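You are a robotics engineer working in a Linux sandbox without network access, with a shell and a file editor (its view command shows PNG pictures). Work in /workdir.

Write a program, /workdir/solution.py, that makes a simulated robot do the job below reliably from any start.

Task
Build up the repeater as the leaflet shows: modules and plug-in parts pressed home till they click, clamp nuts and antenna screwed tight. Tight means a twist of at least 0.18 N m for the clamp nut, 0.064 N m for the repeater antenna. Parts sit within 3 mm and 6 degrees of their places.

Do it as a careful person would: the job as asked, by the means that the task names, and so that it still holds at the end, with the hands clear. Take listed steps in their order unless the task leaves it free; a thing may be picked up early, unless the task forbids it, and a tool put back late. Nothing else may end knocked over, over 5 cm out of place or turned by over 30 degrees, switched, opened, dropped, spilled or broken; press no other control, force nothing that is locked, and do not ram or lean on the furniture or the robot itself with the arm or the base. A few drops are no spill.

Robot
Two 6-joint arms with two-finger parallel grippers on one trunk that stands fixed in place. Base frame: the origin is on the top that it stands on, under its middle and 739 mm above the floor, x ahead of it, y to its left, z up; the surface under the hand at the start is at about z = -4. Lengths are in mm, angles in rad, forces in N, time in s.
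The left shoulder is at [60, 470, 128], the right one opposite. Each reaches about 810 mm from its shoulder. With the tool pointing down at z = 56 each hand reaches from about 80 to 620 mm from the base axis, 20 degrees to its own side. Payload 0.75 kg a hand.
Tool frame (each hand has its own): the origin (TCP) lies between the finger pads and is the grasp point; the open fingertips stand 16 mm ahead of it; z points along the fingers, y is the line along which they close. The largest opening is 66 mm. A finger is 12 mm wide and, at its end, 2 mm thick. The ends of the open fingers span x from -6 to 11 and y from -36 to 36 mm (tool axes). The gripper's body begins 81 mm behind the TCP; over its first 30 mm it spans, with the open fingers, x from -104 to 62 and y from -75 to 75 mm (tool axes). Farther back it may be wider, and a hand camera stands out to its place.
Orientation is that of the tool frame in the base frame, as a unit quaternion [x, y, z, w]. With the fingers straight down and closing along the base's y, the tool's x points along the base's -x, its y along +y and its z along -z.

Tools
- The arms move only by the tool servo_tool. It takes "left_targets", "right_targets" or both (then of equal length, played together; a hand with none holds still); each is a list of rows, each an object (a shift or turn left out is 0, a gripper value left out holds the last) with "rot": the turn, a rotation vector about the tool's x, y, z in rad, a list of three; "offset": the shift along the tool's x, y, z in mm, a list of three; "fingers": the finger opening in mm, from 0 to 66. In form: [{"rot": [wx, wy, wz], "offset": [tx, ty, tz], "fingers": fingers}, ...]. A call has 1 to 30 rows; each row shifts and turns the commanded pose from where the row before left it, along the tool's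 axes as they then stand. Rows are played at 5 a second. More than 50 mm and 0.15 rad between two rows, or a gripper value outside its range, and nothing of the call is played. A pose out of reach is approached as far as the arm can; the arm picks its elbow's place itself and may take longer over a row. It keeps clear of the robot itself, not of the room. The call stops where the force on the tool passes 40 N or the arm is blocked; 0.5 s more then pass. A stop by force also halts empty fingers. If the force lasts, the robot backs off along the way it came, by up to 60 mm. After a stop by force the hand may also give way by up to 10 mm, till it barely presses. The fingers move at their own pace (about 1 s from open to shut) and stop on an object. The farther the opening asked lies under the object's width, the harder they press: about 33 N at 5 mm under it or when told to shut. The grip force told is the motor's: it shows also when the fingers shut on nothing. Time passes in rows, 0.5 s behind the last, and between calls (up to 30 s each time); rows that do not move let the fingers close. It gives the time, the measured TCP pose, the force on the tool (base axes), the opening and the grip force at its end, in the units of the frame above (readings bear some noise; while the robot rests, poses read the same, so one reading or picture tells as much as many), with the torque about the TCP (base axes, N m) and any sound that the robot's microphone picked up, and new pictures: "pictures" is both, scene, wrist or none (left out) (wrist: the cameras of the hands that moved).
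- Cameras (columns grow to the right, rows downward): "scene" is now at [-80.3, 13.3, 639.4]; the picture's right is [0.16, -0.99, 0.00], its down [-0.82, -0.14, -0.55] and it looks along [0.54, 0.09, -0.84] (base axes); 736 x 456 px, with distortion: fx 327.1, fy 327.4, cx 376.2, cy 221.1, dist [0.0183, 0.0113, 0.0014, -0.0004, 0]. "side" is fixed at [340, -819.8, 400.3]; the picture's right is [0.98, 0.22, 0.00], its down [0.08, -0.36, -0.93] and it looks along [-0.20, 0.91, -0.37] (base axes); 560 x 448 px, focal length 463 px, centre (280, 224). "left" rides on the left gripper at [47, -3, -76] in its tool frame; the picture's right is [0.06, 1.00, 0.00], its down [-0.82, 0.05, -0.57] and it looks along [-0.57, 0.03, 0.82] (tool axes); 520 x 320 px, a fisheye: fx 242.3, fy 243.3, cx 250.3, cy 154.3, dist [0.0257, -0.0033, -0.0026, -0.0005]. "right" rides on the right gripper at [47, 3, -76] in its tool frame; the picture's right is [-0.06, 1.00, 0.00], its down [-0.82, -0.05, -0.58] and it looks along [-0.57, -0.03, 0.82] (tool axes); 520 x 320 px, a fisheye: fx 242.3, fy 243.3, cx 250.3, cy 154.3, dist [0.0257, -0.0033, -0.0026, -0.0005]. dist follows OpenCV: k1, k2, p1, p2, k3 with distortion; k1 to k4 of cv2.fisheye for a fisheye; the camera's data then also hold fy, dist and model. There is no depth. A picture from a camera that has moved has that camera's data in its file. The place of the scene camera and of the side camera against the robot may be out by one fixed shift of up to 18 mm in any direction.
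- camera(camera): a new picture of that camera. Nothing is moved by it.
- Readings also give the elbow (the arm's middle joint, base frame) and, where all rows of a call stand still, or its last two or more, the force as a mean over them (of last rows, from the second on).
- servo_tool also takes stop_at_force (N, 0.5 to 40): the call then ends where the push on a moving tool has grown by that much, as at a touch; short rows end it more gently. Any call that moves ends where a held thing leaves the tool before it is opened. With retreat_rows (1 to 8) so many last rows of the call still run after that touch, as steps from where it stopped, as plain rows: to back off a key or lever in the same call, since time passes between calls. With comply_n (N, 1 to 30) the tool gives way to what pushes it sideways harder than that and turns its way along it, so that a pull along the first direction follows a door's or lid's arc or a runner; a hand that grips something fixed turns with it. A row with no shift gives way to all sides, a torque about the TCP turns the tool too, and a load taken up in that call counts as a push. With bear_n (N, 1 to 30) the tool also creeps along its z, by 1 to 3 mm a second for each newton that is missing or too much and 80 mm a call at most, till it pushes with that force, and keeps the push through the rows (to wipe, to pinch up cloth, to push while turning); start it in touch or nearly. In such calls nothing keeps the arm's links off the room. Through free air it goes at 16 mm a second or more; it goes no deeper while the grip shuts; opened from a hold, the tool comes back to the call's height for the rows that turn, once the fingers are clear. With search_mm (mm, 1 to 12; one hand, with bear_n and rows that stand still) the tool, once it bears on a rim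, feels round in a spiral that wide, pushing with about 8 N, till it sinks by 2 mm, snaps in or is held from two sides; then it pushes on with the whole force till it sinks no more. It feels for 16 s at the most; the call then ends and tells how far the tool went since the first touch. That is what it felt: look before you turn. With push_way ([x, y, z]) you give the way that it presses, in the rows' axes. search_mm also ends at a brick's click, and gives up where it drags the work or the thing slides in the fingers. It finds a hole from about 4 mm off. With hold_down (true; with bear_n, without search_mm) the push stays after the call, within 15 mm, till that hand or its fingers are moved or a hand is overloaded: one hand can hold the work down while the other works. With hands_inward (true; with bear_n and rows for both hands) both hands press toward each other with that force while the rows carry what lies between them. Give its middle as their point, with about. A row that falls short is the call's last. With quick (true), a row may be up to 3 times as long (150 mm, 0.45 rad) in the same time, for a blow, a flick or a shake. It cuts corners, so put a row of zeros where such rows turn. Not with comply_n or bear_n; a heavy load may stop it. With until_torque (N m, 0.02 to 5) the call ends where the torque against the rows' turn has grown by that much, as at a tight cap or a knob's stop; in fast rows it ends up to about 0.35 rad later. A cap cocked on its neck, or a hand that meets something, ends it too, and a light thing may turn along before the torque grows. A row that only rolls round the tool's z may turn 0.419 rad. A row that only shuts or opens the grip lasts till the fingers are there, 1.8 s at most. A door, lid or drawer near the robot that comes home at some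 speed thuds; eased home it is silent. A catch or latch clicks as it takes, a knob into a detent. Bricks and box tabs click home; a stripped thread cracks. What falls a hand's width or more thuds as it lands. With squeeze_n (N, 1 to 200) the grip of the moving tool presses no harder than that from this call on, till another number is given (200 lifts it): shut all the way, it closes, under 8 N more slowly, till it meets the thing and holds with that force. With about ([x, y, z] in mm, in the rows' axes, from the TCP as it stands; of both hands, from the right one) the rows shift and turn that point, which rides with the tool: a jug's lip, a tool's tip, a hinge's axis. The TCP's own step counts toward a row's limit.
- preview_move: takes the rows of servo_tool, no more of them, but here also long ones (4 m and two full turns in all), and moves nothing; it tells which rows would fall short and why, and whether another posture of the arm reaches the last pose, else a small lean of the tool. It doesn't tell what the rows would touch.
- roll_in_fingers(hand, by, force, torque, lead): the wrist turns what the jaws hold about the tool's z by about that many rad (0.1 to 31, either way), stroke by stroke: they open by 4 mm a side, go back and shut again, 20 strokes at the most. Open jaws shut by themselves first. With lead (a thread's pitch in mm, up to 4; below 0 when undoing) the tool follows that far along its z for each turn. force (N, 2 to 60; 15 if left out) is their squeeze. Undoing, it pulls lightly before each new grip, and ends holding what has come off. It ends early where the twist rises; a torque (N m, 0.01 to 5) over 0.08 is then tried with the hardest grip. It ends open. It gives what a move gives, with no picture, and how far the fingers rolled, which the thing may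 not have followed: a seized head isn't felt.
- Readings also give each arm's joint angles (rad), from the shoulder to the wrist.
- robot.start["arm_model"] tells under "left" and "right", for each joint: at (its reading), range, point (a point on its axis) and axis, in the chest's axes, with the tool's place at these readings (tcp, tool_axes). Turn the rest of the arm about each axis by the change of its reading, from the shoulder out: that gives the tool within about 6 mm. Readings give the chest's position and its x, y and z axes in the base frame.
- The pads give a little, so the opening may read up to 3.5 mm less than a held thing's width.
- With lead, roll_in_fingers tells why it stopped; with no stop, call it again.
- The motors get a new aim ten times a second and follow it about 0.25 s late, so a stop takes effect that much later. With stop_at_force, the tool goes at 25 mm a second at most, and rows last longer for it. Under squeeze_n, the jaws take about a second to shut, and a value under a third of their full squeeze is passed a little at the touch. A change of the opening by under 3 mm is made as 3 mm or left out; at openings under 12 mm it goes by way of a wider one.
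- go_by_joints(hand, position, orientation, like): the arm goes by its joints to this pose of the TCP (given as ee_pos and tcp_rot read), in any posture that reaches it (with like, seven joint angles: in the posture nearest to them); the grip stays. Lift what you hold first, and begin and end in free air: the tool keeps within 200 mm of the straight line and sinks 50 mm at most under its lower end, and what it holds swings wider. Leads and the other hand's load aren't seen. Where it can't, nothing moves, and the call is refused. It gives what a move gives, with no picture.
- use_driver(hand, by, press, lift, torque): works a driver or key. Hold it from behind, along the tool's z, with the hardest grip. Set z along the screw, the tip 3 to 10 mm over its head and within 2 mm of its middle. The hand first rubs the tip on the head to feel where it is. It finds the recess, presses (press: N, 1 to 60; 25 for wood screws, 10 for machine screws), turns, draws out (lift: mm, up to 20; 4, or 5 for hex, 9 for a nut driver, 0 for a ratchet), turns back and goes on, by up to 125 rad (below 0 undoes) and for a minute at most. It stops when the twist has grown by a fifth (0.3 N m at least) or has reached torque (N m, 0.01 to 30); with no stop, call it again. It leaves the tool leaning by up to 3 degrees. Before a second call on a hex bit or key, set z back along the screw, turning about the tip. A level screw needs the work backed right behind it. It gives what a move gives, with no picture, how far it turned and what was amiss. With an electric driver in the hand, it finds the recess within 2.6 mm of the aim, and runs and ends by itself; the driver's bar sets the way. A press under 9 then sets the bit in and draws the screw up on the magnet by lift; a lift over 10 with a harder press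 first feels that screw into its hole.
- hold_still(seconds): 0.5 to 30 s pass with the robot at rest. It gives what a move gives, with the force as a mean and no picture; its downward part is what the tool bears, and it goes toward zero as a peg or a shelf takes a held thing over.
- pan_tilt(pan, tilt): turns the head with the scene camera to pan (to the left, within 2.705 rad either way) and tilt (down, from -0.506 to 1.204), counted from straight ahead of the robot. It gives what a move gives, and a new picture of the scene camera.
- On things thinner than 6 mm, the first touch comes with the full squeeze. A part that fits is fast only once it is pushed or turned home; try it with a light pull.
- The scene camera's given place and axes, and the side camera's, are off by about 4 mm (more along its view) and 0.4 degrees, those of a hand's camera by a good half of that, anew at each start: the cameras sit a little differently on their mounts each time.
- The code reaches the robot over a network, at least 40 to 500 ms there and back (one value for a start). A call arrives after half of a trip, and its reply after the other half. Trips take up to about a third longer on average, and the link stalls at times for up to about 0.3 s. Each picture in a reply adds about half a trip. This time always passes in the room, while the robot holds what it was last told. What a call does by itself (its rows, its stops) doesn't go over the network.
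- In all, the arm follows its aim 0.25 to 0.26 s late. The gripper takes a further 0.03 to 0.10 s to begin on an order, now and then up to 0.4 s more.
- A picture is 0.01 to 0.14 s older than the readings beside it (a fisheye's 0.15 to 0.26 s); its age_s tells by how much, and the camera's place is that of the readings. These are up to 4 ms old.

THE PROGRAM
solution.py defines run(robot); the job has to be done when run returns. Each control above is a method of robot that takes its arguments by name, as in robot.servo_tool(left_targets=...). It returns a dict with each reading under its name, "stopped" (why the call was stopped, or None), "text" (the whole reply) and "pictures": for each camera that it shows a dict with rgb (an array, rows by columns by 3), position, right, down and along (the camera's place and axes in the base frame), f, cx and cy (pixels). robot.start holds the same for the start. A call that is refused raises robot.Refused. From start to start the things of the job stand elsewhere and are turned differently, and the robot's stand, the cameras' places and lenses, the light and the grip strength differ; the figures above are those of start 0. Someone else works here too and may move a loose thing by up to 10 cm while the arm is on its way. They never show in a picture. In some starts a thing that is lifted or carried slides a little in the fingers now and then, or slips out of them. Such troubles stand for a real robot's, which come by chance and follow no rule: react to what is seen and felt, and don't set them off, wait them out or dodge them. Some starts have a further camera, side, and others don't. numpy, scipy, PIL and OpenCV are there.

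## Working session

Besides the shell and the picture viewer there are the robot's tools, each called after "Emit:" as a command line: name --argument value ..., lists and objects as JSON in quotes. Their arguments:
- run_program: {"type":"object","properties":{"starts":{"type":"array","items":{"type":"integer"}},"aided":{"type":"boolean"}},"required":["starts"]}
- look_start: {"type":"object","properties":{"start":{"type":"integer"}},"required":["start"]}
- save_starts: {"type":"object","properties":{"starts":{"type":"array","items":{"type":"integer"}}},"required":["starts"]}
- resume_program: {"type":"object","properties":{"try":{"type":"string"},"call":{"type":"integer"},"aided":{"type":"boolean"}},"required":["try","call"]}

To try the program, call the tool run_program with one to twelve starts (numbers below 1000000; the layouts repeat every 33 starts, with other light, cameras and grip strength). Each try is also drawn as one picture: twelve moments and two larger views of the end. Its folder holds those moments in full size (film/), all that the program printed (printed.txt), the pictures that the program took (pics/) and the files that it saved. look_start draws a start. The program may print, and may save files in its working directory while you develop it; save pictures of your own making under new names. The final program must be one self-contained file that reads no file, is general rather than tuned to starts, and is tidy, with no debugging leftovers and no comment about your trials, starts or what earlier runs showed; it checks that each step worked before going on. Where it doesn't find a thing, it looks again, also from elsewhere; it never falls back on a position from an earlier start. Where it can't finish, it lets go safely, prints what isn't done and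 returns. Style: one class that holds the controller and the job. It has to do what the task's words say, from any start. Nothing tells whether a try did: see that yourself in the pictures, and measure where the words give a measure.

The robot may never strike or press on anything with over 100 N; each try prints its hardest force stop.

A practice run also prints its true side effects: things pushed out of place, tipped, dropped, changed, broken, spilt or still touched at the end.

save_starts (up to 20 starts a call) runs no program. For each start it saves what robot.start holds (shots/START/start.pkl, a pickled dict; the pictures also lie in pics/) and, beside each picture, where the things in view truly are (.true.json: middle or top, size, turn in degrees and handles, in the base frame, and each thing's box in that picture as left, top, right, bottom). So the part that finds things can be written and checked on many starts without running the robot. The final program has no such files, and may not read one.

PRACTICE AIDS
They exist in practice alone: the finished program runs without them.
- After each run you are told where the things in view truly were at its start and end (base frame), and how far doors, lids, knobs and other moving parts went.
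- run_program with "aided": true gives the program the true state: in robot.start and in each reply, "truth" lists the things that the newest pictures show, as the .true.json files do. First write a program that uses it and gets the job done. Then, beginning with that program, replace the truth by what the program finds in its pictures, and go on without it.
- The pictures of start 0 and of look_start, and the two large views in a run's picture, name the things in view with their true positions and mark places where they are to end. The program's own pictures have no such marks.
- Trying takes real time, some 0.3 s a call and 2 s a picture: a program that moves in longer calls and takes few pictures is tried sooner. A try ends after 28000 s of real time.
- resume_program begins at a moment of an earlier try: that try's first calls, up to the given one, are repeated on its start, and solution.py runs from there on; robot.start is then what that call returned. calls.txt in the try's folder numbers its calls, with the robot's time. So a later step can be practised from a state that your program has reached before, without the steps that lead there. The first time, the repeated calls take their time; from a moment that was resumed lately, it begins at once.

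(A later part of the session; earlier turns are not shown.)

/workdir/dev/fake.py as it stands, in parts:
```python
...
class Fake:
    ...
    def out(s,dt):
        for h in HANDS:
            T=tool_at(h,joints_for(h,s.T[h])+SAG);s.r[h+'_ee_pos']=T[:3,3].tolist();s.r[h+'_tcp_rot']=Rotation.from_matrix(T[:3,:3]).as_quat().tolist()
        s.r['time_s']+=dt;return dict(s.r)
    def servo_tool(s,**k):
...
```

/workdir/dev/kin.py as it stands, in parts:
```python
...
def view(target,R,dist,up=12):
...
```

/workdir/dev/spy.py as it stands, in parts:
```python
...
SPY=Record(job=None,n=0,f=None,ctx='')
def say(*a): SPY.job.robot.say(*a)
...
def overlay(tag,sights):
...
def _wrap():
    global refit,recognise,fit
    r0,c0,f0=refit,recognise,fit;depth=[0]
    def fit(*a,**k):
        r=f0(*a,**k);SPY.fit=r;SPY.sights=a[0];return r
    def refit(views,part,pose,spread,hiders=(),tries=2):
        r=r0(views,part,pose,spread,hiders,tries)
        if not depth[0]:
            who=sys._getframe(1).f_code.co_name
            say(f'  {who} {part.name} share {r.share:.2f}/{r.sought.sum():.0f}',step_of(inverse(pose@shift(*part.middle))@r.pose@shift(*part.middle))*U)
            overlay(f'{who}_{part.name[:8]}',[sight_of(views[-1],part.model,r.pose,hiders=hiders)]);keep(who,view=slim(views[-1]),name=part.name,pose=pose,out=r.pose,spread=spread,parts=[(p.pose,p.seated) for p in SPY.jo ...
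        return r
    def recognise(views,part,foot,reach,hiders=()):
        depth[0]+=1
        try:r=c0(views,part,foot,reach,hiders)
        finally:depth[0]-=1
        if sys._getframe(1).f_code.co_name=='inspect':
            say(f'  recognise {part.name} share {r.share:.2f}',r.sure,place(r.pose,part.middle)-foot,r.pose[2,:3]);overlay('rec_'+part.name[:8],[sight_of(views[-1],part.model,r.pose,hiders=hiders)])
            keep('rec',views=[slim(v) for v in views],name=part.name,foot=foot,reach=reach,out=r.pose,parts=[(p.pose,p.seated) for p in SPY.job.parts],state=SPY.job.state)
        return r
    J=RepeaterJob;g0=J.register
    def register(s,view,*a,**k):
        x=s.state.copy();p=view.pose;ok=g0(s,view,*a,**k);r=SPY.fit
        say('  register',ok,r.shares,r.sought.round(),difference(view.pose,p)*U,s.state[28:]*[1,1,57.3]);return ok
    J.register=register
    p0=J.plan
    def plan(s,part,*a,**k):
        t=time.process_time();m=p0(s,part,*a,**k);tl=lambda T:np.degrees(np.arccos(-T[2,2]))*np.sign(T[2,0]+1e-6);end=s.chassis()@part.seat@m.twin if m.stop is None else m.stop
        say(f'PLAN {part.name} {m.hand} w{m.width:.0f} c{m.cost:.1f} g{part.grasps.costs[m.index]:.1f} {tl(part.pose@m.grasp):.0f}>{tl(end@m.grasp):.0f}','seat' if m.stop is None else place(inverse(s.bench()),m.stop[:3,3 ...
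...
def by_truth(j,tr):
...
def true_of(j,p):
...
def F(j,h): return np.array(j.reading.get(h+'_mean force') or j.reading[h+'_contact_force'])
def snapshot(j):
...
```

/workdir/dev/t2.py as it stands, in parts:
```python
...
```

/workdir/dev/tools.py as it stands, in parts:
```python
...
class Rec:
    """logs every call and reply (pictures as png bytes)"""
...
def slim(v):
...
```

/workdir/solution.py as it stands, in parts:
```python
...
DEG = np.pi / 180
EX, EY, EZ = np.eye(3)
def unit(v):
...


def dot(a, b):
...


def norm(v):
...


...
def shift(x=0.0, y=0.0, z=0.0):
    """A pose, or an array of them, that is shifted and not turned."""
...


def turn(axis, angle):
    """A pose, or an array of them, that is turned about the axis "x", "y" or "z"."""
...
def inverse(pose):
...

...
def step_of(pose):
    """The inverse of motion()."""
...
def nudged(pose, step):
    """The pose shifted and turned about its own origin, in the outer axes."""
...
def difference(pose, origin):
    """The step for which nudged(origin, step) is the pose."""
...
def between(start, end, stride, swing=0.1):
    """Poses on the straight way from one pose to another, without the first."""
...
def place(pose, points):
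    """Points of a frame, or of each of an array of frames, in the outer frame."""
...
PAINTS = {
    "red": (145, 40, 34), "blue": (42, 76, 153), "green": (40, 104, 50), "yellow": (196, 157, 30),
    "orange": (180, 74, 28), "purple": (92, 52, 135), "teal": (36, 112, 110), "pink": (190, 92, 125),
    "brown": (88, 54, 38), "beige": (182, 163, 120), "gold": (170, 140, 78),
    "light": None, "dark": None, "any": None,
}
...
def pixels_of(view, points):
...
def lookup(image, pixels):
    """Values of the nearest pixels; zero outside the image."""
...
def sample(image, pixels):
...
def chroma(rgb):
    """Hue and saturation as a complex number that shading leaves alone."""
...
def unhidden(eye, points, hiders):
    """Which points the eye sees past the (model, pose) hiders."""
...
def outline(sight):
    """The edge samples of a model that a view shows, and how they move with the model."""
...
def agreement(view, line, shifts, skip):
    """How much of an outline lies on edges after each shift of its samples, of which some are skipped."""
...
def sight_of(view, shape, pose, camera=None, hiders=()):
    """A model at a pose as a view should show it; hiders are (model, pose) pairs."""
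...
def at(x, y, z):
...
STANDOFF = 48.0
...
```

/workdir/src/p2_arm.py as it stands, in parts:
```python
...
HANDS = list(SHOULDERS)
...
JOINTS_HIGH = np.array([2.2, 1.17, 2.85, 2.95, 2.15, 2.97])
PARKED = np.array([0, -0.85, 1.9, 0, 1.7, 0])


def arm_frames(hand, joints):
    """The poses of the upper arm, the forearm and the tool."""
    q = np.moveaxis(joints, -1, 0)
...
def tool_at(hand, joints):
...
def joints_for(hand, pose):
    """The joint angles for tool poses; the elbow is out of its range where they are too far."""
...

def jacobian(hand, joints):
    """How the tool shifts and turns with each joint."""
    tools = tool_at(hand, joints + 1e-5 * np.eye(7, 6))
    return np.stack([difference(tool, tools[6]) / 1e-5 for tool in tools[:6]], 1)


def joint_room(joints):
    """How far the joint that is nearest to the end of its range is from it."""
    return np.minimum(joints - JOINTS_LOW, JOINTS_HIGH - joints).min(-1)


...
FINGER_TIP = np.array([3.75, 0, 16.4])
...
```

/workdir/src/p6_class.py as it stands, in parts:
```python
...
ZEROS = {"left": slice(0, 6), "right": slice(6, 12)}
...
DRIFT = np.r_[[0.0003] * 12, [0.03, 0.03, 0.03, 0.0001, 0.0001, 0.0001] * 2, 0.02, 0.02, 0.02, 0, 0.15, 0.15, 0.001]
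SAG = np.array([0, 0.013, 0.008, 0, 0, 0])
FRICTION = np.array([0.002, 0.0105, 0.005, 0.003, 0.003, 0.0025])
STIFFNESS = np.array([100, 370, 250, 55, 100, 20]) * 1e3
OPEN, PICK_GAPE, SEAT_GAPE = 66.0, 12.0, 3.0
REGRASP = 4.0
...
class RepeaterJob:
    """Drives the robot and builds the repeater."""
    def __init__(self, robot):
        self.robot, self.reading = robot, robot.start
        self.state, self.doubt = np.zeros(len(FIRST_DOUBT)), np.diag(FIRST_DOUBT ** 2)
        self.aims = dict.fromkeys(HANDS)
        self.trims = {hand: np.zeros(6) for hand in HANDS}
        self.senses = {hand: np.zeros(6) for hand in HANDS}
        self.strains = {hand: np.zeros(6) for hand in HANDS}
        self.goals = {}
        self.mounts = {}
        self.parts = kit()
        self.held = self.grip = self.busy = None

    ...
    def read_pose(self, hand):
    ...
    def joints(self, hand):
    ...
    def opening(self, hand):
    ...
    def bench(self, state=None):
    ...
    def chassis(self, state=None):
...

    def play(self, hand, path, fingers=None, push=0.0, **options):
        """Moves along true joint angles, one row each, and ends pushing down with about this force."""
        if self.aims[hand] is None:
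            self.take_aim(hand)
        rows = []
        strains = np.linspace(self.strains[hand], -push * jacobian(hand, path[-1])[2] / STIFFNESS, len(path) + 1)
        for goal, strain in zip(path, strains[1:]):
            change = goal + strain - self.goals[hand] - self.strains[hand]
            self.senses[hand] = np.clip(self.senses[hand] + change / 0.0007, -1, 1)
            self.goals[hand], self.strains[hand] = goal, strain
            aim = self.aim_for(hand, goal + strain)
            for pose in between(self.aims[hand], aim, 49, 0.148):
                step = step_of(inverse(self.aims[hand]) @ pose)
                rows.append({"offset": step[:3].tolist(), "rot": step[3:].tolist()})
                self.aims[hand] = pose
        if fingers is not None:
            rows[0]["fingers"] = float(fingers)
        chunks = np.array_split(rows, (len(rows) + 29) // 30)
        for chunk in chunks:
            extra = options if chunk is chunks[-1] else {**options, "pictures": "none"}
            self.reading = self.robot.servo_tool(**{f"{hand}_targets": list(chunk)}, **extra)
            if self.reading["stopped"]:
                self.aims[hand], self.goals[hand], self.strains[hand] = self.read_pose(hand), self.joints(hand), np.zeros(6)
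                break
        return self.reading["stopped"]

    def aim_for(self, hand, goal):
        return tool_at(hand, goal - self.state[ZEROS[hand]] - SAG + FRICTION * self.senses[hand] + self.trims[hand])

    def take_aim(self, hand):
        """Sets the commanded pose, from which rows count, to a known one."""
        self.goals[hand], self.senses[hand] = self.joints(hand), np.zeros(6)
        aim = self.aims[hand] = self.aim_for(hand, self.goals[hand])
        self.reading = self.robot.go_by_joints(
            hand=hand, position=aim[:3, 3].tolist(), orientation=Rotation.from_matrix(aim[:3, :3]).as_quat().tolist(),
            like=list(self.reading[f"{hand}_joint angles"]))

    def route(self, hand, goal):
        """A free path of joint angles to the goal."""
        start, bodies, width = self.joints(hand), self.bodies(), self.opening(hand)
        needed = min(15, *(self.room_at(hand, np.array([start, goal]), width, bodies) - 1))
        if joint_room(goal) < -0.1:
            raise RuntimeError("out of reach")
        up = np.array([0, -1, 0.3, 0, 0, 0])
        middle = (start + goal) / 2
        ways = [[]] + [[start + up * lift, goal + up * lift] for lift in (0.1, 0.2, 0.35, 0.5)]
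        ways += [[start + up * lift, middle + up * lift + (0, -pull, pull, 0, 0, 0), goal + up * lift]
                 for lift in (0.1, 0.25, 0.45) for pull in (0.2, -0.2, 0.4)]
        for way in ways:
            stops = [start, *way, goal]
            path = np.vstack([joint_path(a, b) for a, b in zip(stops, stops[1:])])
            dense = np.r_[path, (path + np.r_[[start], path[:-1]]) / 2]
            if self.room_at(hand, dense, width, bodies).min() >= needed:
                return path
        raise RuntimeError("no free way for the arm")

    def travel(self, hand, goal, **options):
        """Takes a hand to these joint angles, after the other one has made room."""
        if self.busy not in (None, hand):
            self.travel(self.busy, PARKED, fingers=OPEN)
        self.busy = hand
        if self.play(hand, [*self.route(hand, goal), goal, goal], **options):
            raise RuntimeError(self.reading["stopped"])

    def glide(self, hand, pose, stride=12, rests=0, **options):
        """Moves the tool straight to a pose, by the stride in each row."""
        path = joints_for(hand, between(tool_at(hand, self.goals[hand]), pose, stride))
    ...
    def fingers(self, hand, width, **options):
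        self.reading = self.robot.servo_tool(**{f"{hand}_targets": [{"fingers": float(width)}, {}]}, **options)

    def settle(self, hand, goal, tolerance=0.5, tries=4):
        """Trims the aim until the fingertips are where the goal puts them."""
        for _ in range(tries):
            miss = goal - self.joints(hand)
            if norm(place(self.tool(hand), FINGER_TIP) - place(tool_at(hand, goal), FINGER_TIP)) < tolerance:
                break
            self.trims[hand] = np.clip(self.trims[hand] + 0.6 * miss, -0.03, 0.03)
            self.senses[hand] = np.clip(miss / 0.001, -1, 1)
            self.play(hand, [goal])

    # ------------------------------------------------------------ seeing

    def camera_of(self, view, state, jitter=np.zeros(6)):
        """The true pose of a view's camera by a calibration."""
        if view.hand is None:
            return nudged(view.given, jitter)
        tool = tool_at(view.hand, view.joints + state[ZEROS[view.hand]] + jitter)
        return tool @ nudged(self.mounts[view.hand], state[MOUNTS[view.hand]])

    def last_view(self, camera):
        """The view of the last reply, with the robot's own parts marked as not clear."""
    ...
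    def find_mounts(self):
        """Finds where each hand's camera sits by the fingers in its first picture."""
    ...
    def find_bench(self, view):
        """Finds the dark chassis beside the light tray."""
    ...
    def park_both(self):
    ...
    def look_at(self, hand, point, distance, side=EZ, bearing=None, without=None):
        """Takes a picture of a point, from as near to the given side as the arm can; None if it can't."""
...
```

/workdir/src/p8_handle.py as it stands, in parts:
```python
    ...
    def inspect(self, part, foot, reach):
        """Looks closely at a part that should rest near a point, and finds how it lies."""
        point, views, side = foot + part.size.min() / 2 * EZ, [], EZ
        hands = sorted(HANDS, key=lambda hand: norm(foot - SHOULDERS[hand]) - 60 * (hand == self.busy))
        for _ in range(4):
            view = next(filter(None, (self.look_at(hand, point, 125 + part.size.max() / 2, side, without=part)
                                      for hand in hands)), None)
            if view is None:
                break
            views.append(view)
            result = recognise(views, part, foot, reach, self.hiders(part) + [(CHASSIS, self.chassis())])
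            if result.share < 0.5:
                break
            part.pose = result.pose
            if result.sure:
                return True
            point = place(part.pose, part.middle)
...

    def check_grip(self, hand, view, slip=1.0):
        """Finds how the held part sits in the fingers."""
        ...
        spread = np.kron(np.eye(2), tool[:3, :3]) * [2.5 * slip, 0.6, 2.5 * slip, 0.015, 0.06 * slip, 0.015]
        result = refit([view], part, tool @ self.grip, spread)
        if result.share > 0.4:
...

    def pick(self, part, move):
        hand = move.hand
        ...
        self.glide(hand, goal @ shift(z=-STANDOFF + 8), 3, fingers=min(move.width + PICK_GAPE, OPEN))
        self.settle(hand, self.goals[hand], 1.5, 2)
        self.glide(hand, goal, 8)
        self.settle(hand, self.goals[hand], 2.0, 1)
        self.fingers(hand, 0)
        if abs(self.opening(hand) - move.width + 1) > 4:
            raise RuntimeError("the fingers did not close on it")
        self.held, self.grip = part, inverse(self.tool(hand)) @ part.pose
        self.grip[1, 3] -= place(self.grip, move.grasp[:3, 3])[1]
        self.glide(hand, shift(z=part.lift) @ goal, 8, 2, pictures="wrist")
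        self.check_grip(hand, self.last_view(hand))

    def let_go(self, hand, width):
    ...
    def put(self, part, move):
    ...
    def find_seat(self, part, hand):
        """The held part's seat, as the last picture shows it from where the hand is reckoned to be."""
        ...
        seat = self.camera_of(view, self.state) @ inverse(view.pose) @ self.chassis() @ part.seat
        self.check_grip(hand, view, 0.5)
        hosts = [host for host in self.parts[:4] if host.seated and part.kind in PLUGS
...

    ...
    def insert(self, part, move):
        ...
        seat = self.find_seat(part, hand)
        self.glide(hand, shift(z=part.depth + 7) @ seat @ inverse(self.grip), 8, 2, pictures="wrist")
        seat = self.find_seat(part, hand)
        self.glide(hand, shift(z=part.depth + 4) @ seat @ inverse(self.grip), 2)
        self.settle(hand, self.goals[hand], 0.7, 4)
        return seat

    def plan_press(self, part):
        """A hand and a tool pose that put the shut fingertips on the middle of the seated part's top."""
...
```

```bash
cd /workdir
python - <<'E'
p='src/p2_arm.py';t=open(p).read()
a=t.index('def jacobian');b=t.index('def joint_room')
t=t[:a]+'''def sag_of(hand, joints, push):
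    """How far the soft joints give under the arm's weight, while the fingertips push down with a force."""
    _, fore, tool = arm_frames(hand, joints + 1e-5 * np.eye(7, 6))
    energy = 12.2 * fore[:, 2, 3] + 2660 * fore[:, 2, 0] + 580 * tool[:, 2, 2] - push * place(tool, FINGER_TIP)[:, 2]
    return (energy[6] - energy[:6]) / 1e-5 / STIFFNESS


'''+t[b:]
t=t.replace('''PARKED = np.array([0, -0.85, 1.9, 0, 1.7, 0])
''','''PARKED = np.array([0, -0.85, 1.9, 0, 1.7, 0])
STIFFNESS = np.array([100, 245, 335, 91, 205, 20]) * 1e3
# A joint trails its aim by this much, and by a share of its sag.
FRICTION, FRICTION_SHARE = np.array([2.2, 3.3, 3.2, 1.5, 2.7, 2.5]) * 1e-3, 0.53
''')
open(p,'w').write(t)

p='src/p6_class.py';t=open(p).read()
t=t.replace('''SAG = np.array([0, 0.013, 0.008, 0, 0, 0])
FRICTION = np.array([0.002, 0.0105, 0.005, 0.003, 0.003, 0.0025])
STIFFNESS = np.array([100, 370, 250, 55, 100, 20]) * 1e3
''','')
t=t.replace('''        self.trims = {hand: np.zeros(6) for hand in HANDS}
''','').replace('''        self.strains = {hand: np.zeros(6) for hand in HANDS}
''','''        self.push = 0.0
''')
a=t.index('    def play(');b=t.index('    def route(')
t=t[:a]+'''    def play(self, hand, path, fingers=None, push=0.0, **options):
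        """Moves along true joint angles, one row each, and ends pushing down with about this force."""
        if self.aims[hand] is None:
            self.take_aim(hand)
        rows = []
        for goal, self.push in zip(path, np.linspace(self.push, push, len(path) + 1)[1:]):
            self.senses[hand] = np.clip(self.senses[hand] + (goal - self.goals[hand]) / 0.0007, -1, 1)
            self.goals[hand] = goal
            for pose in between(self.aims[hand], self.aim_for(hand, goal), 49, 0.148):
                step = step_of(inverse(self.aims[hand]) @ pose)
                if norm(step[:3]) < 0.6 and norm(step[3:]) < 0.006:
                    rows.append({})
                else:
                    rows.append({"offset": step[:3].tolist(), "rot": step[3:].tolist()})
                    self.aims[hand] = pose
        if fingers is not None:
            rows[0]["fingers"] = float(fingers)
        chunks = np.array_split(rows, (len(rows) + 29) // 30)
        for chunk in chunks:
            extra = options if chunk is chunks[-1] else {**options, "pictures": "none"}
            self.command("servo_tool", **{f"{hand}_targets": list(chunk)}, **extra)
            if self.reading["stopped"]:
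                break
        return self.reading["stopped"]

    def command(self, control, **arguments):
        """Calls a control and keeps its reply. After a stop the commanded poses are the measured ones."""
        self.reading = getattr(self.robot, control)(**arguments)
        self.clicked |= any("heard" in line and ("snap" in line or "click" in line)
                            for line in self.reading["text"].splitlines())
        if self.reading["stopped"]:
            self.push = 0.0
            for hand in HANDS:
                self.aims[hand], self.goals[hand] = self.read_pose(hand), self.joints(hand)

    def aim_for(self, hand, goal):
        """The pose to command so that the joints, with their sag and friction, come to the goal."""
        sag = sag_of(hand, goal, self.push)
        trail = (FRICTION + FRICTION_SHARE * abs(sag)) * self.senses[hand]
        return tool_at(hand, goal - self.state[ZEROS[hand]] - sag + trail)

    def take_aim(self, hand):
        """Sets the commanded pose, from which rows count, to a known one."""
        self.goals[hand], self.senses[hand] = self.joints(hand), np.zeros(6)
        aim = self.aims[hand] = self.aim_for(hand, self.goals[hand])
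        self.command("go_by_joints", hand=hand, position=aim[:3, 3].tolist(), like=list(self.reading[f"{hand}_joint angles"]),
                     orientation=Rotation.from_matrix(aim[:3, :3]).as_quat().tolist())

    def trim(self, hand):
        """Learns from where a move through free air ended; gives by how much it missed."""
        miss = difference(self.tool(hand), tool_at(hand, self.goals[hand]))
        gain = np.clip(norm(miss * [1, 1, 1, 150, 150, 150]) / 7, 0.3, 0.9)
        self.aims[hand] = nudged(self.aims[hand], gain * miss)
        return norm(miss[:3])

'''+t[b:]
a=t.index('    def settle(');b=t.index('    # ------------------------------------------------------------ seeing')
t=t[:a]+t[b:]
t=t.replace('''            raise RuntimeError(self.reading["stopped"])

    def glide''','''            raise RuntimeError(self.reading["stopped"])
        self.trim(hand)

    def glide''')
t=t.replace('''self.reading = self.robot.servo_tool(**{f"{hand}_targets": [{"fingers": float(width)}, {}]}, **options)''','''self.command("servo_tool", **{f"{hand}_targets": [{"fingers": float(width)}, {}]}, **options)''')
t=t.replace('''        self.push = 0.0
        self.goals''','''        self.push, self.clicked = 0.0, False
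        self.goals''')
open(p,'w').write(t)

open('src/p5b_find.py','w').write('''

RESTING = np.array([3, 3, 0.9, 0.01, 0.01, 0.08])


def glance(view, shape, pose, reach, hiders=(), plane=(EX, EY)):
    """Slides a model in a plane by up to the reach; gives the best agreement with the picture, and its pose."""
    line = outline(sight_of(view, shape, pose, hiders=hiders))
    if len(line.pixels) < 8:
        return 0.0, pose
    pitch = 2.0 / np.median(norm(line.flow[:, 0, :3]))
    steps = np.arange(-int(reach / pitch), int(reach / pitch) + 1) * pitch
    slides = np.stack(np.meshgrid(steps, steps), -1).reshape(-1, 2) @ plane
    skip = 1 + len(line.pixels) // 90
    scores = agreement(view, line, np.tensordot(slides @ view.pose[:3, :3], line.flow[::skip, :, :3], (1, 2)), skip)
    return scores.max() / (line.weights.sum() + 3), shift(*slides[scores.argmax()]) @ pose


def markings(view, part, pose, hiders):
    """How well the painted and the bare spots bear out a module's front and its top, each from -1 to 1."""
    points, normals = place(pose, part.spots[:, :3]), part.spots[:, 3:6] @ pose[:3, :3].T
    pixels, eye, bare = pixels_of(view, points), view.pose[:3, 3], chroma((100, 96, 82))
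    seen = (dot(unit(eye - points), normals) > 0.25) & lookup(view.clear, pixels) & unhidden(eye, points, hiders)
    strength = ((chroma(sample(view.soft, pixels[None])[0]) - bare) / (chroma(PAINTS[part.paint]) - bare)).real
    votes, axes = seen * np.clip((strength - 0.23) / 0.14, -1, 1) * part.spots[:, 6], abs(part.spots[:, 4:6])
    return votes @ axes / (1 + seen @ axes)


def refit(view, part, pose, spread, hiders=(), tries=2):
    """The part's pose near a guess; the spread is that of shifts of its middle and of turns about it."""
    middle, back = pose @ shift(*part.middle), shift(*-part.middle)
    result = fit(lambda x: [sight_of(view, part.model, nudged(middle, x) @ back, hiders=hiders)], spread, tries)
    result.pose = nudged(middle, result.x) @ back
    return result


def best_of(view, part, poses, reach, spread, hiders=(), plane=(EX, EY)):
    """The best fit from the few poses that look likeliest at a glance."""
    guesses = sorted((glance(view, part.model, pose, reach, hiders, plane) for pose in poses), key=lambda g: -g[0])
    return max((refit(view, part, pose, spread, hiders, 0) for _, pose in guesses[:4]), key=lambda result: result.share)


def recognise(view, part, foot, reach, hiders=()):
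    """The likeliest way for the part to rest near a point of its support."""
    boxlike, poses = part.kind == "module", []
    for rest in part.rests[::1 + boxlike]:
        turns = 2 if boxlike else len(part.twins) if rest[2, 2] > 0.9 else 1
        poses += list(shift(*foot) @ turn("z", np.arange(0, 6.28 / turns, min(0.27, 10 / part.size.max()))) @ rest)
    best = best_of(view, part, poses, reach, RESTING, hiders)
    if boxlike:
        flips = [best.pose @ shift(z=30) @ turn(axis, np.pi) @ shift(z=-30) for axis in "xyz"]
        results = [best] + [refit(view, part, flip, RESTING, hiders, 0) for flip in flips]
        best = max(results, key=lambda result: result.share + 0.15 * markings(view, part, result.pose, hiders).sum())
    best.sure = not boxlike or markings(view, part, best.pose, hiders).min() > 0.45
    return best
''')

p='src/p8_handle.py';t=open(p).read()
t=t.replace('result = recognise(views, part','result = recognise(view, part').replace('refit([view],','refit(view,')
a=t.index('    def check_grip');b=t.index('    def pick(')
t=t[:a]+'''    def check_grip(self, hand, view):
        """Finds how the held part sits in the fingers, also after it has slid."""
        part, tool = self.held, self.tool(hand)
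        view.pose = self.camera_of(view, self.state)
        spread = np.kron(np.eye(2), tool[:3, :3]) * [1.5, 0.6, 1.5, 0.012, 0.04, 0.012]
        result = refit(view, part, tool @ self.grip, spread)
        if result.share < self.grip_share - 0.12 or result.strain > 2.5:
            x, z, angle = (a.ravel() for a in np.meshgrid(range(-18, 19, 6), range(-12, 25, 6), np.arange(-24, 25, 8) * DEG))
            pivot = tool @ shift(x, 0, z) @ shift(*FINGER_TIP) @ turn("y", angle) @ shift(*-FINGER_TIP)
            wide = best_of(view, part, pivot @ self.grip, 3.5, spread * [2, 1, 2, 1, 2, 1], plane=tool[:3, ::2].T)
            result = max(result, wide, key=lambda result: result.share)
        if result.share < 0.4:
            raise RuntimeError("it is not in the fingers")
        part.pose, self.grip, self.grip_share = result.pose, inverse(tool) @ result.pose, result.share

'''+t[b:]
t=t.replace('''        self.settle(hand, self.goals[hand], 1.5, 2)
        self.glide(hand, goal, 8)
        self.settle(hand, self.goals[hand], 2.0, 1)
''','''        self.trim(hand)
        self.glide(hand, goal, 6)
''').replace('''        self.settle(hand, self.goals[hand], 1.5, 2)
''','''        self.trim(hand)
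''').replace('''        self.settle(hand, self.goals[hand], 0.7, 4)
''','''        self.trim(hand)
''').replace('''8, 2, pictures="wrist")
        seat = self.find_seat''','''8, 2, pictures="wrist")
        self.trim(hand)
        seat = self.find_seat''').replace('self.check_grip(hand, view, 0.5)','self.check_grip(hand, view)')
t=t.replace('self.held, self.grip = part, inverse(self.tool(hand)) @ part.pose','self.held, self.grip, self.grip_share = part, inverse(self.tool(hand)) @ part.pose, 0.8')
t=t.replace('shift(z=part.depth + 7)','shift(z=part.depth + 9)')
open(p,'w').write(t)

p='dev/spy.py';t=open(p).read()
t=t.replace('views[-1]','views').replace("views=[slim(v) for v in views]","view=slim(views)").replace("if not depth[0]:","if not depth[0] and sys._getframe(1).f_code.co_name!='<genexpr>':")
t=t.replace("global refit,recognise,fit","global refit,recognise,fit,best_of").replace("    J=RepeaterJob;g0","""    b0=best_of
    def best_of(view,part,*a,**k):
        r=b0(view,part,*a,**k)
        if not depth[0]:say(f'  WIDE share {r.share:.2f}',step_of(inverse(part.pose@shift(*part.middle))@r.pose@shift(*part.middle))*U);overlay('wide',[sight_of(view,part.model,r.pose)])
        return r
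    J=RepeaterJob;g0""")
open(p,'w').write(t)
p='dev/fake.py';t=open(p).read();open(p,'w').write(t.replace('joints_for(h,s.T[h])+SAG','joints_for(h,s.T[h])+sag_of(h,joints_for(h,s.T[h]),0)'))
p='dev/t2.py';t=open(p).read();open(p,'w').write(t.replace('[v],p','v,p'))
E
python dev/t2.py > /tmp/o.txt; grep -E "module" /tmp/o.txt | sed 's/  */ /g' | awk '{printf "%s %s %s %s ",$1,$2,$4,$5; s=$0; n=split(s,a,"["); print "["a[2] "["a[n-1] "["a[n]}' | cut -c1-80 | grep -E "True" | grep -E "control|trans"
cat > dev/x1.py <<'E'
def seat_it(j,p,m):
    h=m.hand;seat=j.insert(p,m);j.clicked=False
    R=lambda tag:say(tag,j.miss(h,seat)*U,F(j,h))
    R('hover');snapshot(j);G=lambda z,x=0,y=0:seat@shift(x,y,z)@inverse(j.grip)
    j.glide(h,G(p.depth-4),1.2,push=1);R('first')
    for r in (.8,1.5,2.3):
        if j.miss(h,seat)[2]<p.depth-2.2:break
        a=np.arange(1,9+int(r*3))*2*np.pi/(8+int(r*3));j.play(h,joints_for(h,np.r_[G(p.depth-4,r*np.cos(a),r*np.sin(a)),[G(p.depth-4)]]),push=1);R(f'circle {r}')
    if j.miss(h,seat)[2]>p.depth-2.2:
        j.glide(h,G(p.depth-4),1,2,pictures='wrist');say(true_of(j,p));seat=j.find_seat(p,h);R('STUCK')
    for f in (5,10) if p.kind=='module' else (3,) if p.kind=='bar' else (5,10,15):
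        if j.clicked:break
        z=j.miss(h,seat)[2];j.glide(h,G(max(0,min(z-2,12)) if p.kind!='bar' else 0),1.5,2,push=f);R(f'push {f}')
    j.glide(h,j.tool(h),3,2,pictures='wrist');say(true_of(j,p))
    try:seat=j.find_seat(p,h);R('end')
    except RuntimeError as e:say(e)
    j.let_go(h,m.width+4);p.pose=j.chassis()@p.seat;p.seated=True;j.glide(h,j.tool(h)@shift(z=-STANDOFF),6)
    if not j.clicked and p.kind!='bar':
        h,T=j.plan_press(p);j.travel(h,joints_for(h,shift(z=30)@T),fingers=0,pictures='wrist');say('PRESS',h,T[:3,2],true_of(j,p))
        j.glide(h,shift(z=p.depth/3)@T,3)
        for f in (6,12,18,24,30):
            s=j.glide(h,shift(z=max(0,j.tool(h)[2,3]-T[2,3]-2))@T,2,3,push=f);say('press',f,difference(j.tool(h),T)*U,F(j,h))
            if s or j.clicked:break
        j.glide(h,shift(z=30)@T,8,pictures='wrist');say(true_of(j,p))
    print(p.name,j.clicked)
def work(j,parts):
    for p in parts:
        try:
            for k in range(3):
                foot=place(p.pose,p.middle);foot[2]=j.state[26]+p.level
                if k==0 and p.kind!='key' and not j.inspect(p,foot,18):raise RuntimeError('not seen')
                m=j.plan(p);j.pick(p,m)
                if m.stop is None:break
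                j.put(p,m)
            seat_it(j,p,m);snapshot(j)
        except RuntimeError as e:
            say('FAIL',e);print('FAIL',p.name,e)
            if j.held and j.opening(j.busy)>3:break
            j.held=None
    if not j.held:j.travel(j.busy,PARKED);snapshot(j)
def run(robot):
    tr=robot.start['truth'];robot=Rec(robot);j=SPY.job=RepeaterJob(robot)
    j.find_mounts();j.park_both()
    j.reading=robot.pan_tilt(pan=.1,tilt=1.1);v=j.last_view('scene');j.find_bench(v);by_truth(j,tr)
    for h,S in (('right',[(330,-130,0),(150,30,180),(300,140,120)]),('left',[(-60,0,-90),(20,80,180),(60,-130,0)])):
        for x,y,b in S: j.look_at(h,place(j.bench(),at(x,y,10)),300,bearing=b*DEG)
    work(j,[p for p in j.parts if p.kind not in('nut','antenna')])
E
python dev/build.py dev/spy.py dev/x1.py && python dev/fake.py 9 2>&1 | tail -3
```

```text
9 control 0.84 True [0.75 0.91] [-0.46 0.89 0.01] [-0.89 -0.46 -0. ] 0.23s
9 transmitter 0.93 True [0.91 0.86] [-0.78 0.63 0. ] [-0.63 -0.78 -0. ] 0.21s
0 control 0.90 True [0.91 0.88] [ 0.91 0.41 -0.01] [-0.41 0.91 -0. ] 0.23s
8 transmitter 0.92 True [0.91 0.67] [-0.98 -0.18 -0.01] [ 0.18 -0.98 -0. ] 0.23s
8 transmitter 0.76 True [0.91 0.5 ] [-0.98 -0.18 -0. ] [ 0.18 -0.98 -0. ] 0.20s
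3 control 0.79 True [0.91 0.5 ] [ 0.95 -0.31 0. ] [ 0.31 0.95 -0. ] 0.26s
1376 lines
FAIL squelch knob not seen
FAIL plan key it is not where it was
cpu 9.749546527862549
```

```bash
cd /workdir && wc -l src/* dev/*.py && ls runs | tail -20
```

```text
    14 src/p0_head.py
    84 src/p1_geometry.py
   109 src/p2_arm.py
   335 src/p3_vision.py
    59 src/p4_things.py
   137 src/p5_kit.py
    55 src/p5b_find.py
   262 src/p6_class.py
    73 src/p7_plan.py
   126 src/p8_handle.py
    34 dev/ba.py
     7 dev/build.py
    21 dev/col.py
     1 dev/core.py
    49 dev/dims.py
    23 dev/dims2.py
    31 dev/dims3.py
    36 dev/dyn.py
    28 dev/dyn2.py
    10 dev/dyn3.py
    15 dev/dyn4.py
    21 dev/fake.py
    29 dev/fing.py
    46 dev/fing2.py
    35 dev/fing3.py
    37 dev/geo.py
    55 dev/geo1.py
    15 dev/geo2.py
    15 dev/geo3.py
    64 dev/geo4.py
     6 dev/harness.py
    81 dev/kin.py
    13 dev/kin1.py
    49 dev/kin2.py
    15 dev/kin3.py
    25 dev/lag.py
    12 dev/mont.py
    16 dev/ortho.py
    19 dev/plot.py
    70 dev/spy.py
    17 dev/t1.py
    15 dev/t2.py
    28 dev/t3.py
    11 dev/t4.py
    66 dev/tools.py
    47 dev/x1.py
    19 dev/x2.py
  2335 total
003_start0
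004_start0
004_start1
004_start2
004_start3
005_start0
005_start9
006_start12
006_start19
006_start8
007_start0
007_start3
007_start8
007_start9
008_start8
008_start9
009_start9
010_start9
011_start9
```

```bash
cd /workdir && cat src/p0_head.py src/p1_geometry.py src/p2_arm.py
```

```text
"""Builds up the repeater as its leaflet shows.

Every thing is found by fitting the edges of a model of it to the pictures.
The same fits calibrate the arms and tell how a part sits in the fingers.
Lengths are in mm, angles in rad, forces in N; poses are 4 x 4 matrices.
"""
import itertools
from types import SimpleNamespace as Record

import cv2
import numpy as np
from scipy import ndimage
from scipy.spatial.transform import Rotation


# ---------------------------------------------------------------- geometry

DEG = np.pi / 180
EX, EY, EZ = np.eye(3)


def unit(v):
    return v / (np.linalg.norm(v, axis=-1, keepdims=True) + 1e-12)


def dot(a, b):
    return (a * b).sum(-1)


def norm(v):
    return np.linalg.norm(v, axis=-1)


def wrap(angle, period=2 * np.pi):
    return (angle + period / 2) % period - period / 2


def shift(x=0.0, y=0.0, z=0.0):
    """A pose, or an array of them, that is shifted and not turned."""
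    pose = np.zeros(np.broadcast(x, y, z).shape + (4, 4)) + np.eye(4)
    pose[..., 0, 3], pose[..., 1, 3], pose[..., 2, 3] = x, y, z
    return pose


def turn(axis, angle):
    """A pose, or an array of them, that is turned about the axis "x", "y" or "z"."""
    i, j = {"x": (1, 2), "y": (2, 0), "z": (0, 1)}[axis]
    pose = np.zeros(np.shape(angle) + (4, 4)) + np.eye(4)
    pose[..., i, i] = pose[..., j, j] = np.cos(angle)
    pose[..., j, i], pose[..., i, j] = np.sin(angle), -np.sin(angle)
    return pose


def pose_of(position, axes):
    pose = np.eye(4)
    pose[:3, :3], pose[:3, 3] = axes, position
    return pose


def inverse(pose):
    return np.linalg.inv(pose)


def motion(step):
    """The pose for a shift and a rotation vector, six numbers in all."""
    return pose_of(step[:3], cv2.Rodrigues(np.array(step[3:6], float))[0])


def step_of(pose):
    """The inverse of motion()."""
    return np.r_[pose[:3, 3], Rotation.from_matrix(pose[:3, :3]).as_rotvec()]


def nudged(pose, step):
    """The pose shifted and turned about its own origin, in the outer axes."""
    return pose_of(pose[:3, 3] + step[:3], motion(step)[:3, :3] @ pose[:3, :3])


def difference(pose, origin):
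    """The step for which nudged(origin, step) is the pose."""
    return step_of(pose_of(pose[:3, 3] - origin[:3, 3], pose[:3, :3] @ origin[:3, :3].T))


def between(start, end, stride, swing=0.1):
    """Poses on the straight way from one pose to another, without the first."""
    step = difference(end, start)
    count = int(max(norm(step[:3]) / stride, norm(step[3:]) / swing)) + 1
    return np.array([nudged(start, step * (k + 1) / count) for k in range(count)])


def place(pose, points):
    """Points of a frame, or of each of an array of frames, in the outer frame."""
    offset = pose[..., :3, 3] if np.ndim(points) == 1 else pose[..., None, :3, 3]
    return np.asarray(points) @ np.swapaxes(pose[..., :3, :3], -1, -2) + offset


def heading(vector):
    return np.arctan2(vector[..., 1], vector[..., 0])

# ---------------------------------------------------------------- the arms

SHOULDERS = {"left": np.array([60, 470, 128.0]), "right": np.array([60, -470, 128.0])}
HANDS = list(SHOULDERS)
ELBOW_OFFSET, UPPER_ARM, FOREARM, HAND_LENGTH = 59.55, 300.0, 300.0, 199.75
JOINTS_LOW = np.array([-2.2, -1.5, 0.42, -2.95, 0.3, -2.97])
JOINTS_HIGH = np.array([2.2, 1.17, 2.85, 2.95, 2.15, 2.97])
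PARKED = np.array([0, -0.85, 1.9, 0, 1.7, 0])
STIFFNESS = np.array([100, 245, 335, 91, 205, 20]) * 1e3
# A joint trails its aim by this much, and by a share of its sag.
FRICTION, FRICTION_SHARE = np.array([2.2, 3.3, 3.2, 1.5, 2.7, 2.5]) * 1e-3, 0.53


def arm_frames(hand, joints):
    """The poses of the upper arm, the forearm and the tool."""
    q = np.moveaxis(joints, -1, 0)
    upper = shift(*SHOULDERS[hand]) @ turn("z", q[0]) @ turn("y", q[1])
    fore = upper @ shift(ELBOW_OFFSET, 0, UPPER_ARM) @ turn("y", q[2] - np.pi / 2)
    wrist = fore @ shift(FOREARM) @ turn("x", q[3]) @ turn("y", q[4]) @ turn("x", q[5])
    return upper, fore, wrist @ shift(HAND_LENGTH) @ turn("y", np.pi / 2)


def tool_at(hand, joints):
    return arm_frames(hand, joints)[2]


def joints_for(hand, pose):
    """The joint angles for tool poses; the elbow is out of its range where they are too far."""
    axes = (pose @ turn("y", -np.pi / 2))[..., :3, :3]
    wrist = pose[..., :3, 3] - HAND_LENGTH * axes[..., 0] - SHOULDERS[hand]
    out, up, span, link = norm(wrist[..., :2]), wrist[..., 2], norm(wrist), np.hypot(ELBOW_OFFSET, UPPER_ARM)
    lean = np.arctan2(out, up) - np.arccos(np.clip((link ** 2 + span ** 2 - FOREARM ** 2) / (2 * link * span), -1, 1))
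    bend = np.arctan2(out - link * np.sin(lean), up - link * np.cos(lean)) % (2 * np.pi)
    shoulder = lean - np.arctan2(ELBOW_OFFSET, UPPER_ARM)
    m = (turn("y", np.pi / 2 - bend) @ turn("z", -heading(wrist)))[..., :3, :3] @ axes
    return np.stack([heading(wrist), shoulder, bend - shoulder, np.arctan2(m[..., 1, 0], -m[..., 2, 0]),
                     np.arccos(np.clip(m[..., 0, 0], -1, 1)), np.arctan2(m[..., 0, 1], m[..., 0, 2])], -1)


def sag_of(hand, joints, push):
    """How far the soft joints give under the arm's weight, while the fingertips push down with a force."""
    _, fore, tool = arm_frames(hand, joints + 1e-5 * np.eye(7, 6))
    energy = 12.2 * fore[:, 2, 3] + 2660 * fore[:, 2, 0] + 580 * tool[:, 2, 2] - push * place(tool, FINGER_TIP)[:, 2]
    return (energy[6] - energy[:6]) / 1e-5 / STIFFNESS


def joint_room(joints):
    """How far the joint that is nearest to the end of its range is from it."""
    return np.minimum(joints - JOINTS_LOW, JOINTS_HIGH - joints).min(-1)


def joint_path(start, end):
    """Joint angles from start to end, without the first, in steps that make one row each."""
    change = abs(end - start)
    count = int(max(change.sum() / 0.19, change.max() / 0.11, change[:3].sum() / 0.09)) + 1
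    return start + np.outer(np.arange(1, count + 1) / count, end - start)


# Cross-sections of a finger: z, least x, greatest x, and its inner and outer face beyond the opening.
FINGER = np.array([(-75, -25, 24, 7, 21), (-50, -25, 28, 6.5, 21), (-40, -21.5, 23, 5.5, 20),
                   (-14, -12, 16.5, 3, 13), (16.4, -1.1, 8.6, 0, 2.3)])
HAND_CAMERA = np.array([47, 0, -76])
FINGER_TIP = np.array([3.75, 0, 16.4])
# Balls (x, y, z, radius) that hold the gripper's body, its cameras and the forearm, with room to spare.
HAND_BALLS = np.array([(x, y, -97, 24) for x in (-12, 12) for y in (-64, -32, 0, 32, 64)]
                      + [(50, 0, -89, 20), (-84, -10, -112, 34), (-84, 10, -112, 34), (-40, -22, -122, 30),
                         (-40, 22, -122, 30), (0, 0, -135, 42), (0, 0, -168, 42), (0, 0, -200, 45)])
FOREARM_BALLS = np.array([(x, 0, 0, 48) for x in range(0, 280, 45)])


def finger_corners(width, levels):
    """The corners of both fingers' cross-sections, by finger, level and corner."""
    low, high, inner, outer = (np.interp(levels, FINGER[:, 0], FINGER[:, k]) for k in range(1, 5))
    return np.array([[np.c_[x, side * (width / 2 + y), levels] for x in (low, high) for y in (inner, outer)]
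                     for side in (-1, 1)]).swapaxes(1, 2)


def finger_balls(width):
    corners = finger_corners(width, np.array([16.4, 12, 7, 1, -6, -14, -22, -31, -40, -50, -62, -75]))
    points = np.concatenate([corners, corners[:, :, 1::2].mean(2, keepdims=True)], 2).reshape(-1, 3)
    return np.c_[points, (16.4 - points[:, 2]) * 0.04]


def balls_at(pose, balls):
    centres = place(pose, balls[:, :3])
    return np.concatenate([centres, 0 * centres[..., :1] + balls[:, 3:]], -1)


def clearance(balls, bodies, cap=30.0):
    """For each set of balls its least distance, up to the cap, from the (model, pose) bodies."""
    flat = balls.reshape(-1, 4)
    gaps = np.full(len(flat), cap)
    if not len(flat):
        return np.zeros(balls.shape[:-2])
    low, high = (flat[:, :3] - flat[:, 3:] - cap).T.copy(), (flat[:, :3] + flat[:, 3:] + cap).T.copy()
    least, most = low.min(1), high.max(1)
    for shape, pose in bodies:
        for box in shape.boxes:
            middle, half = place(pose, (box[0] + box[1]) / 2), (box[1] - box[0]) / 2
            reach = abs(pose[:3, :3]) @ half
            if (least > middle + reach).any() or (most < middle - reach).any():
                continue
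            near = np.flatnonzero(low[2] < middle[2] + reach[2])
            for k in (0, 1):
                near = near[(low[k, near] < middle[k] + reach[k]) & (high[k, near] > middle[k] - reach[k])]
            out = abs((flat[near, :3] - middle) @ pose[:3, :3]) - half
            gaps[near] = np.minimum(gaps[near], norm(np.maximum(out, 0)) + np.minimum(out.max(1), 0) - flat[near, 3])
    return gaps.reshape(balls.shape[:-1]).min(-1)
```

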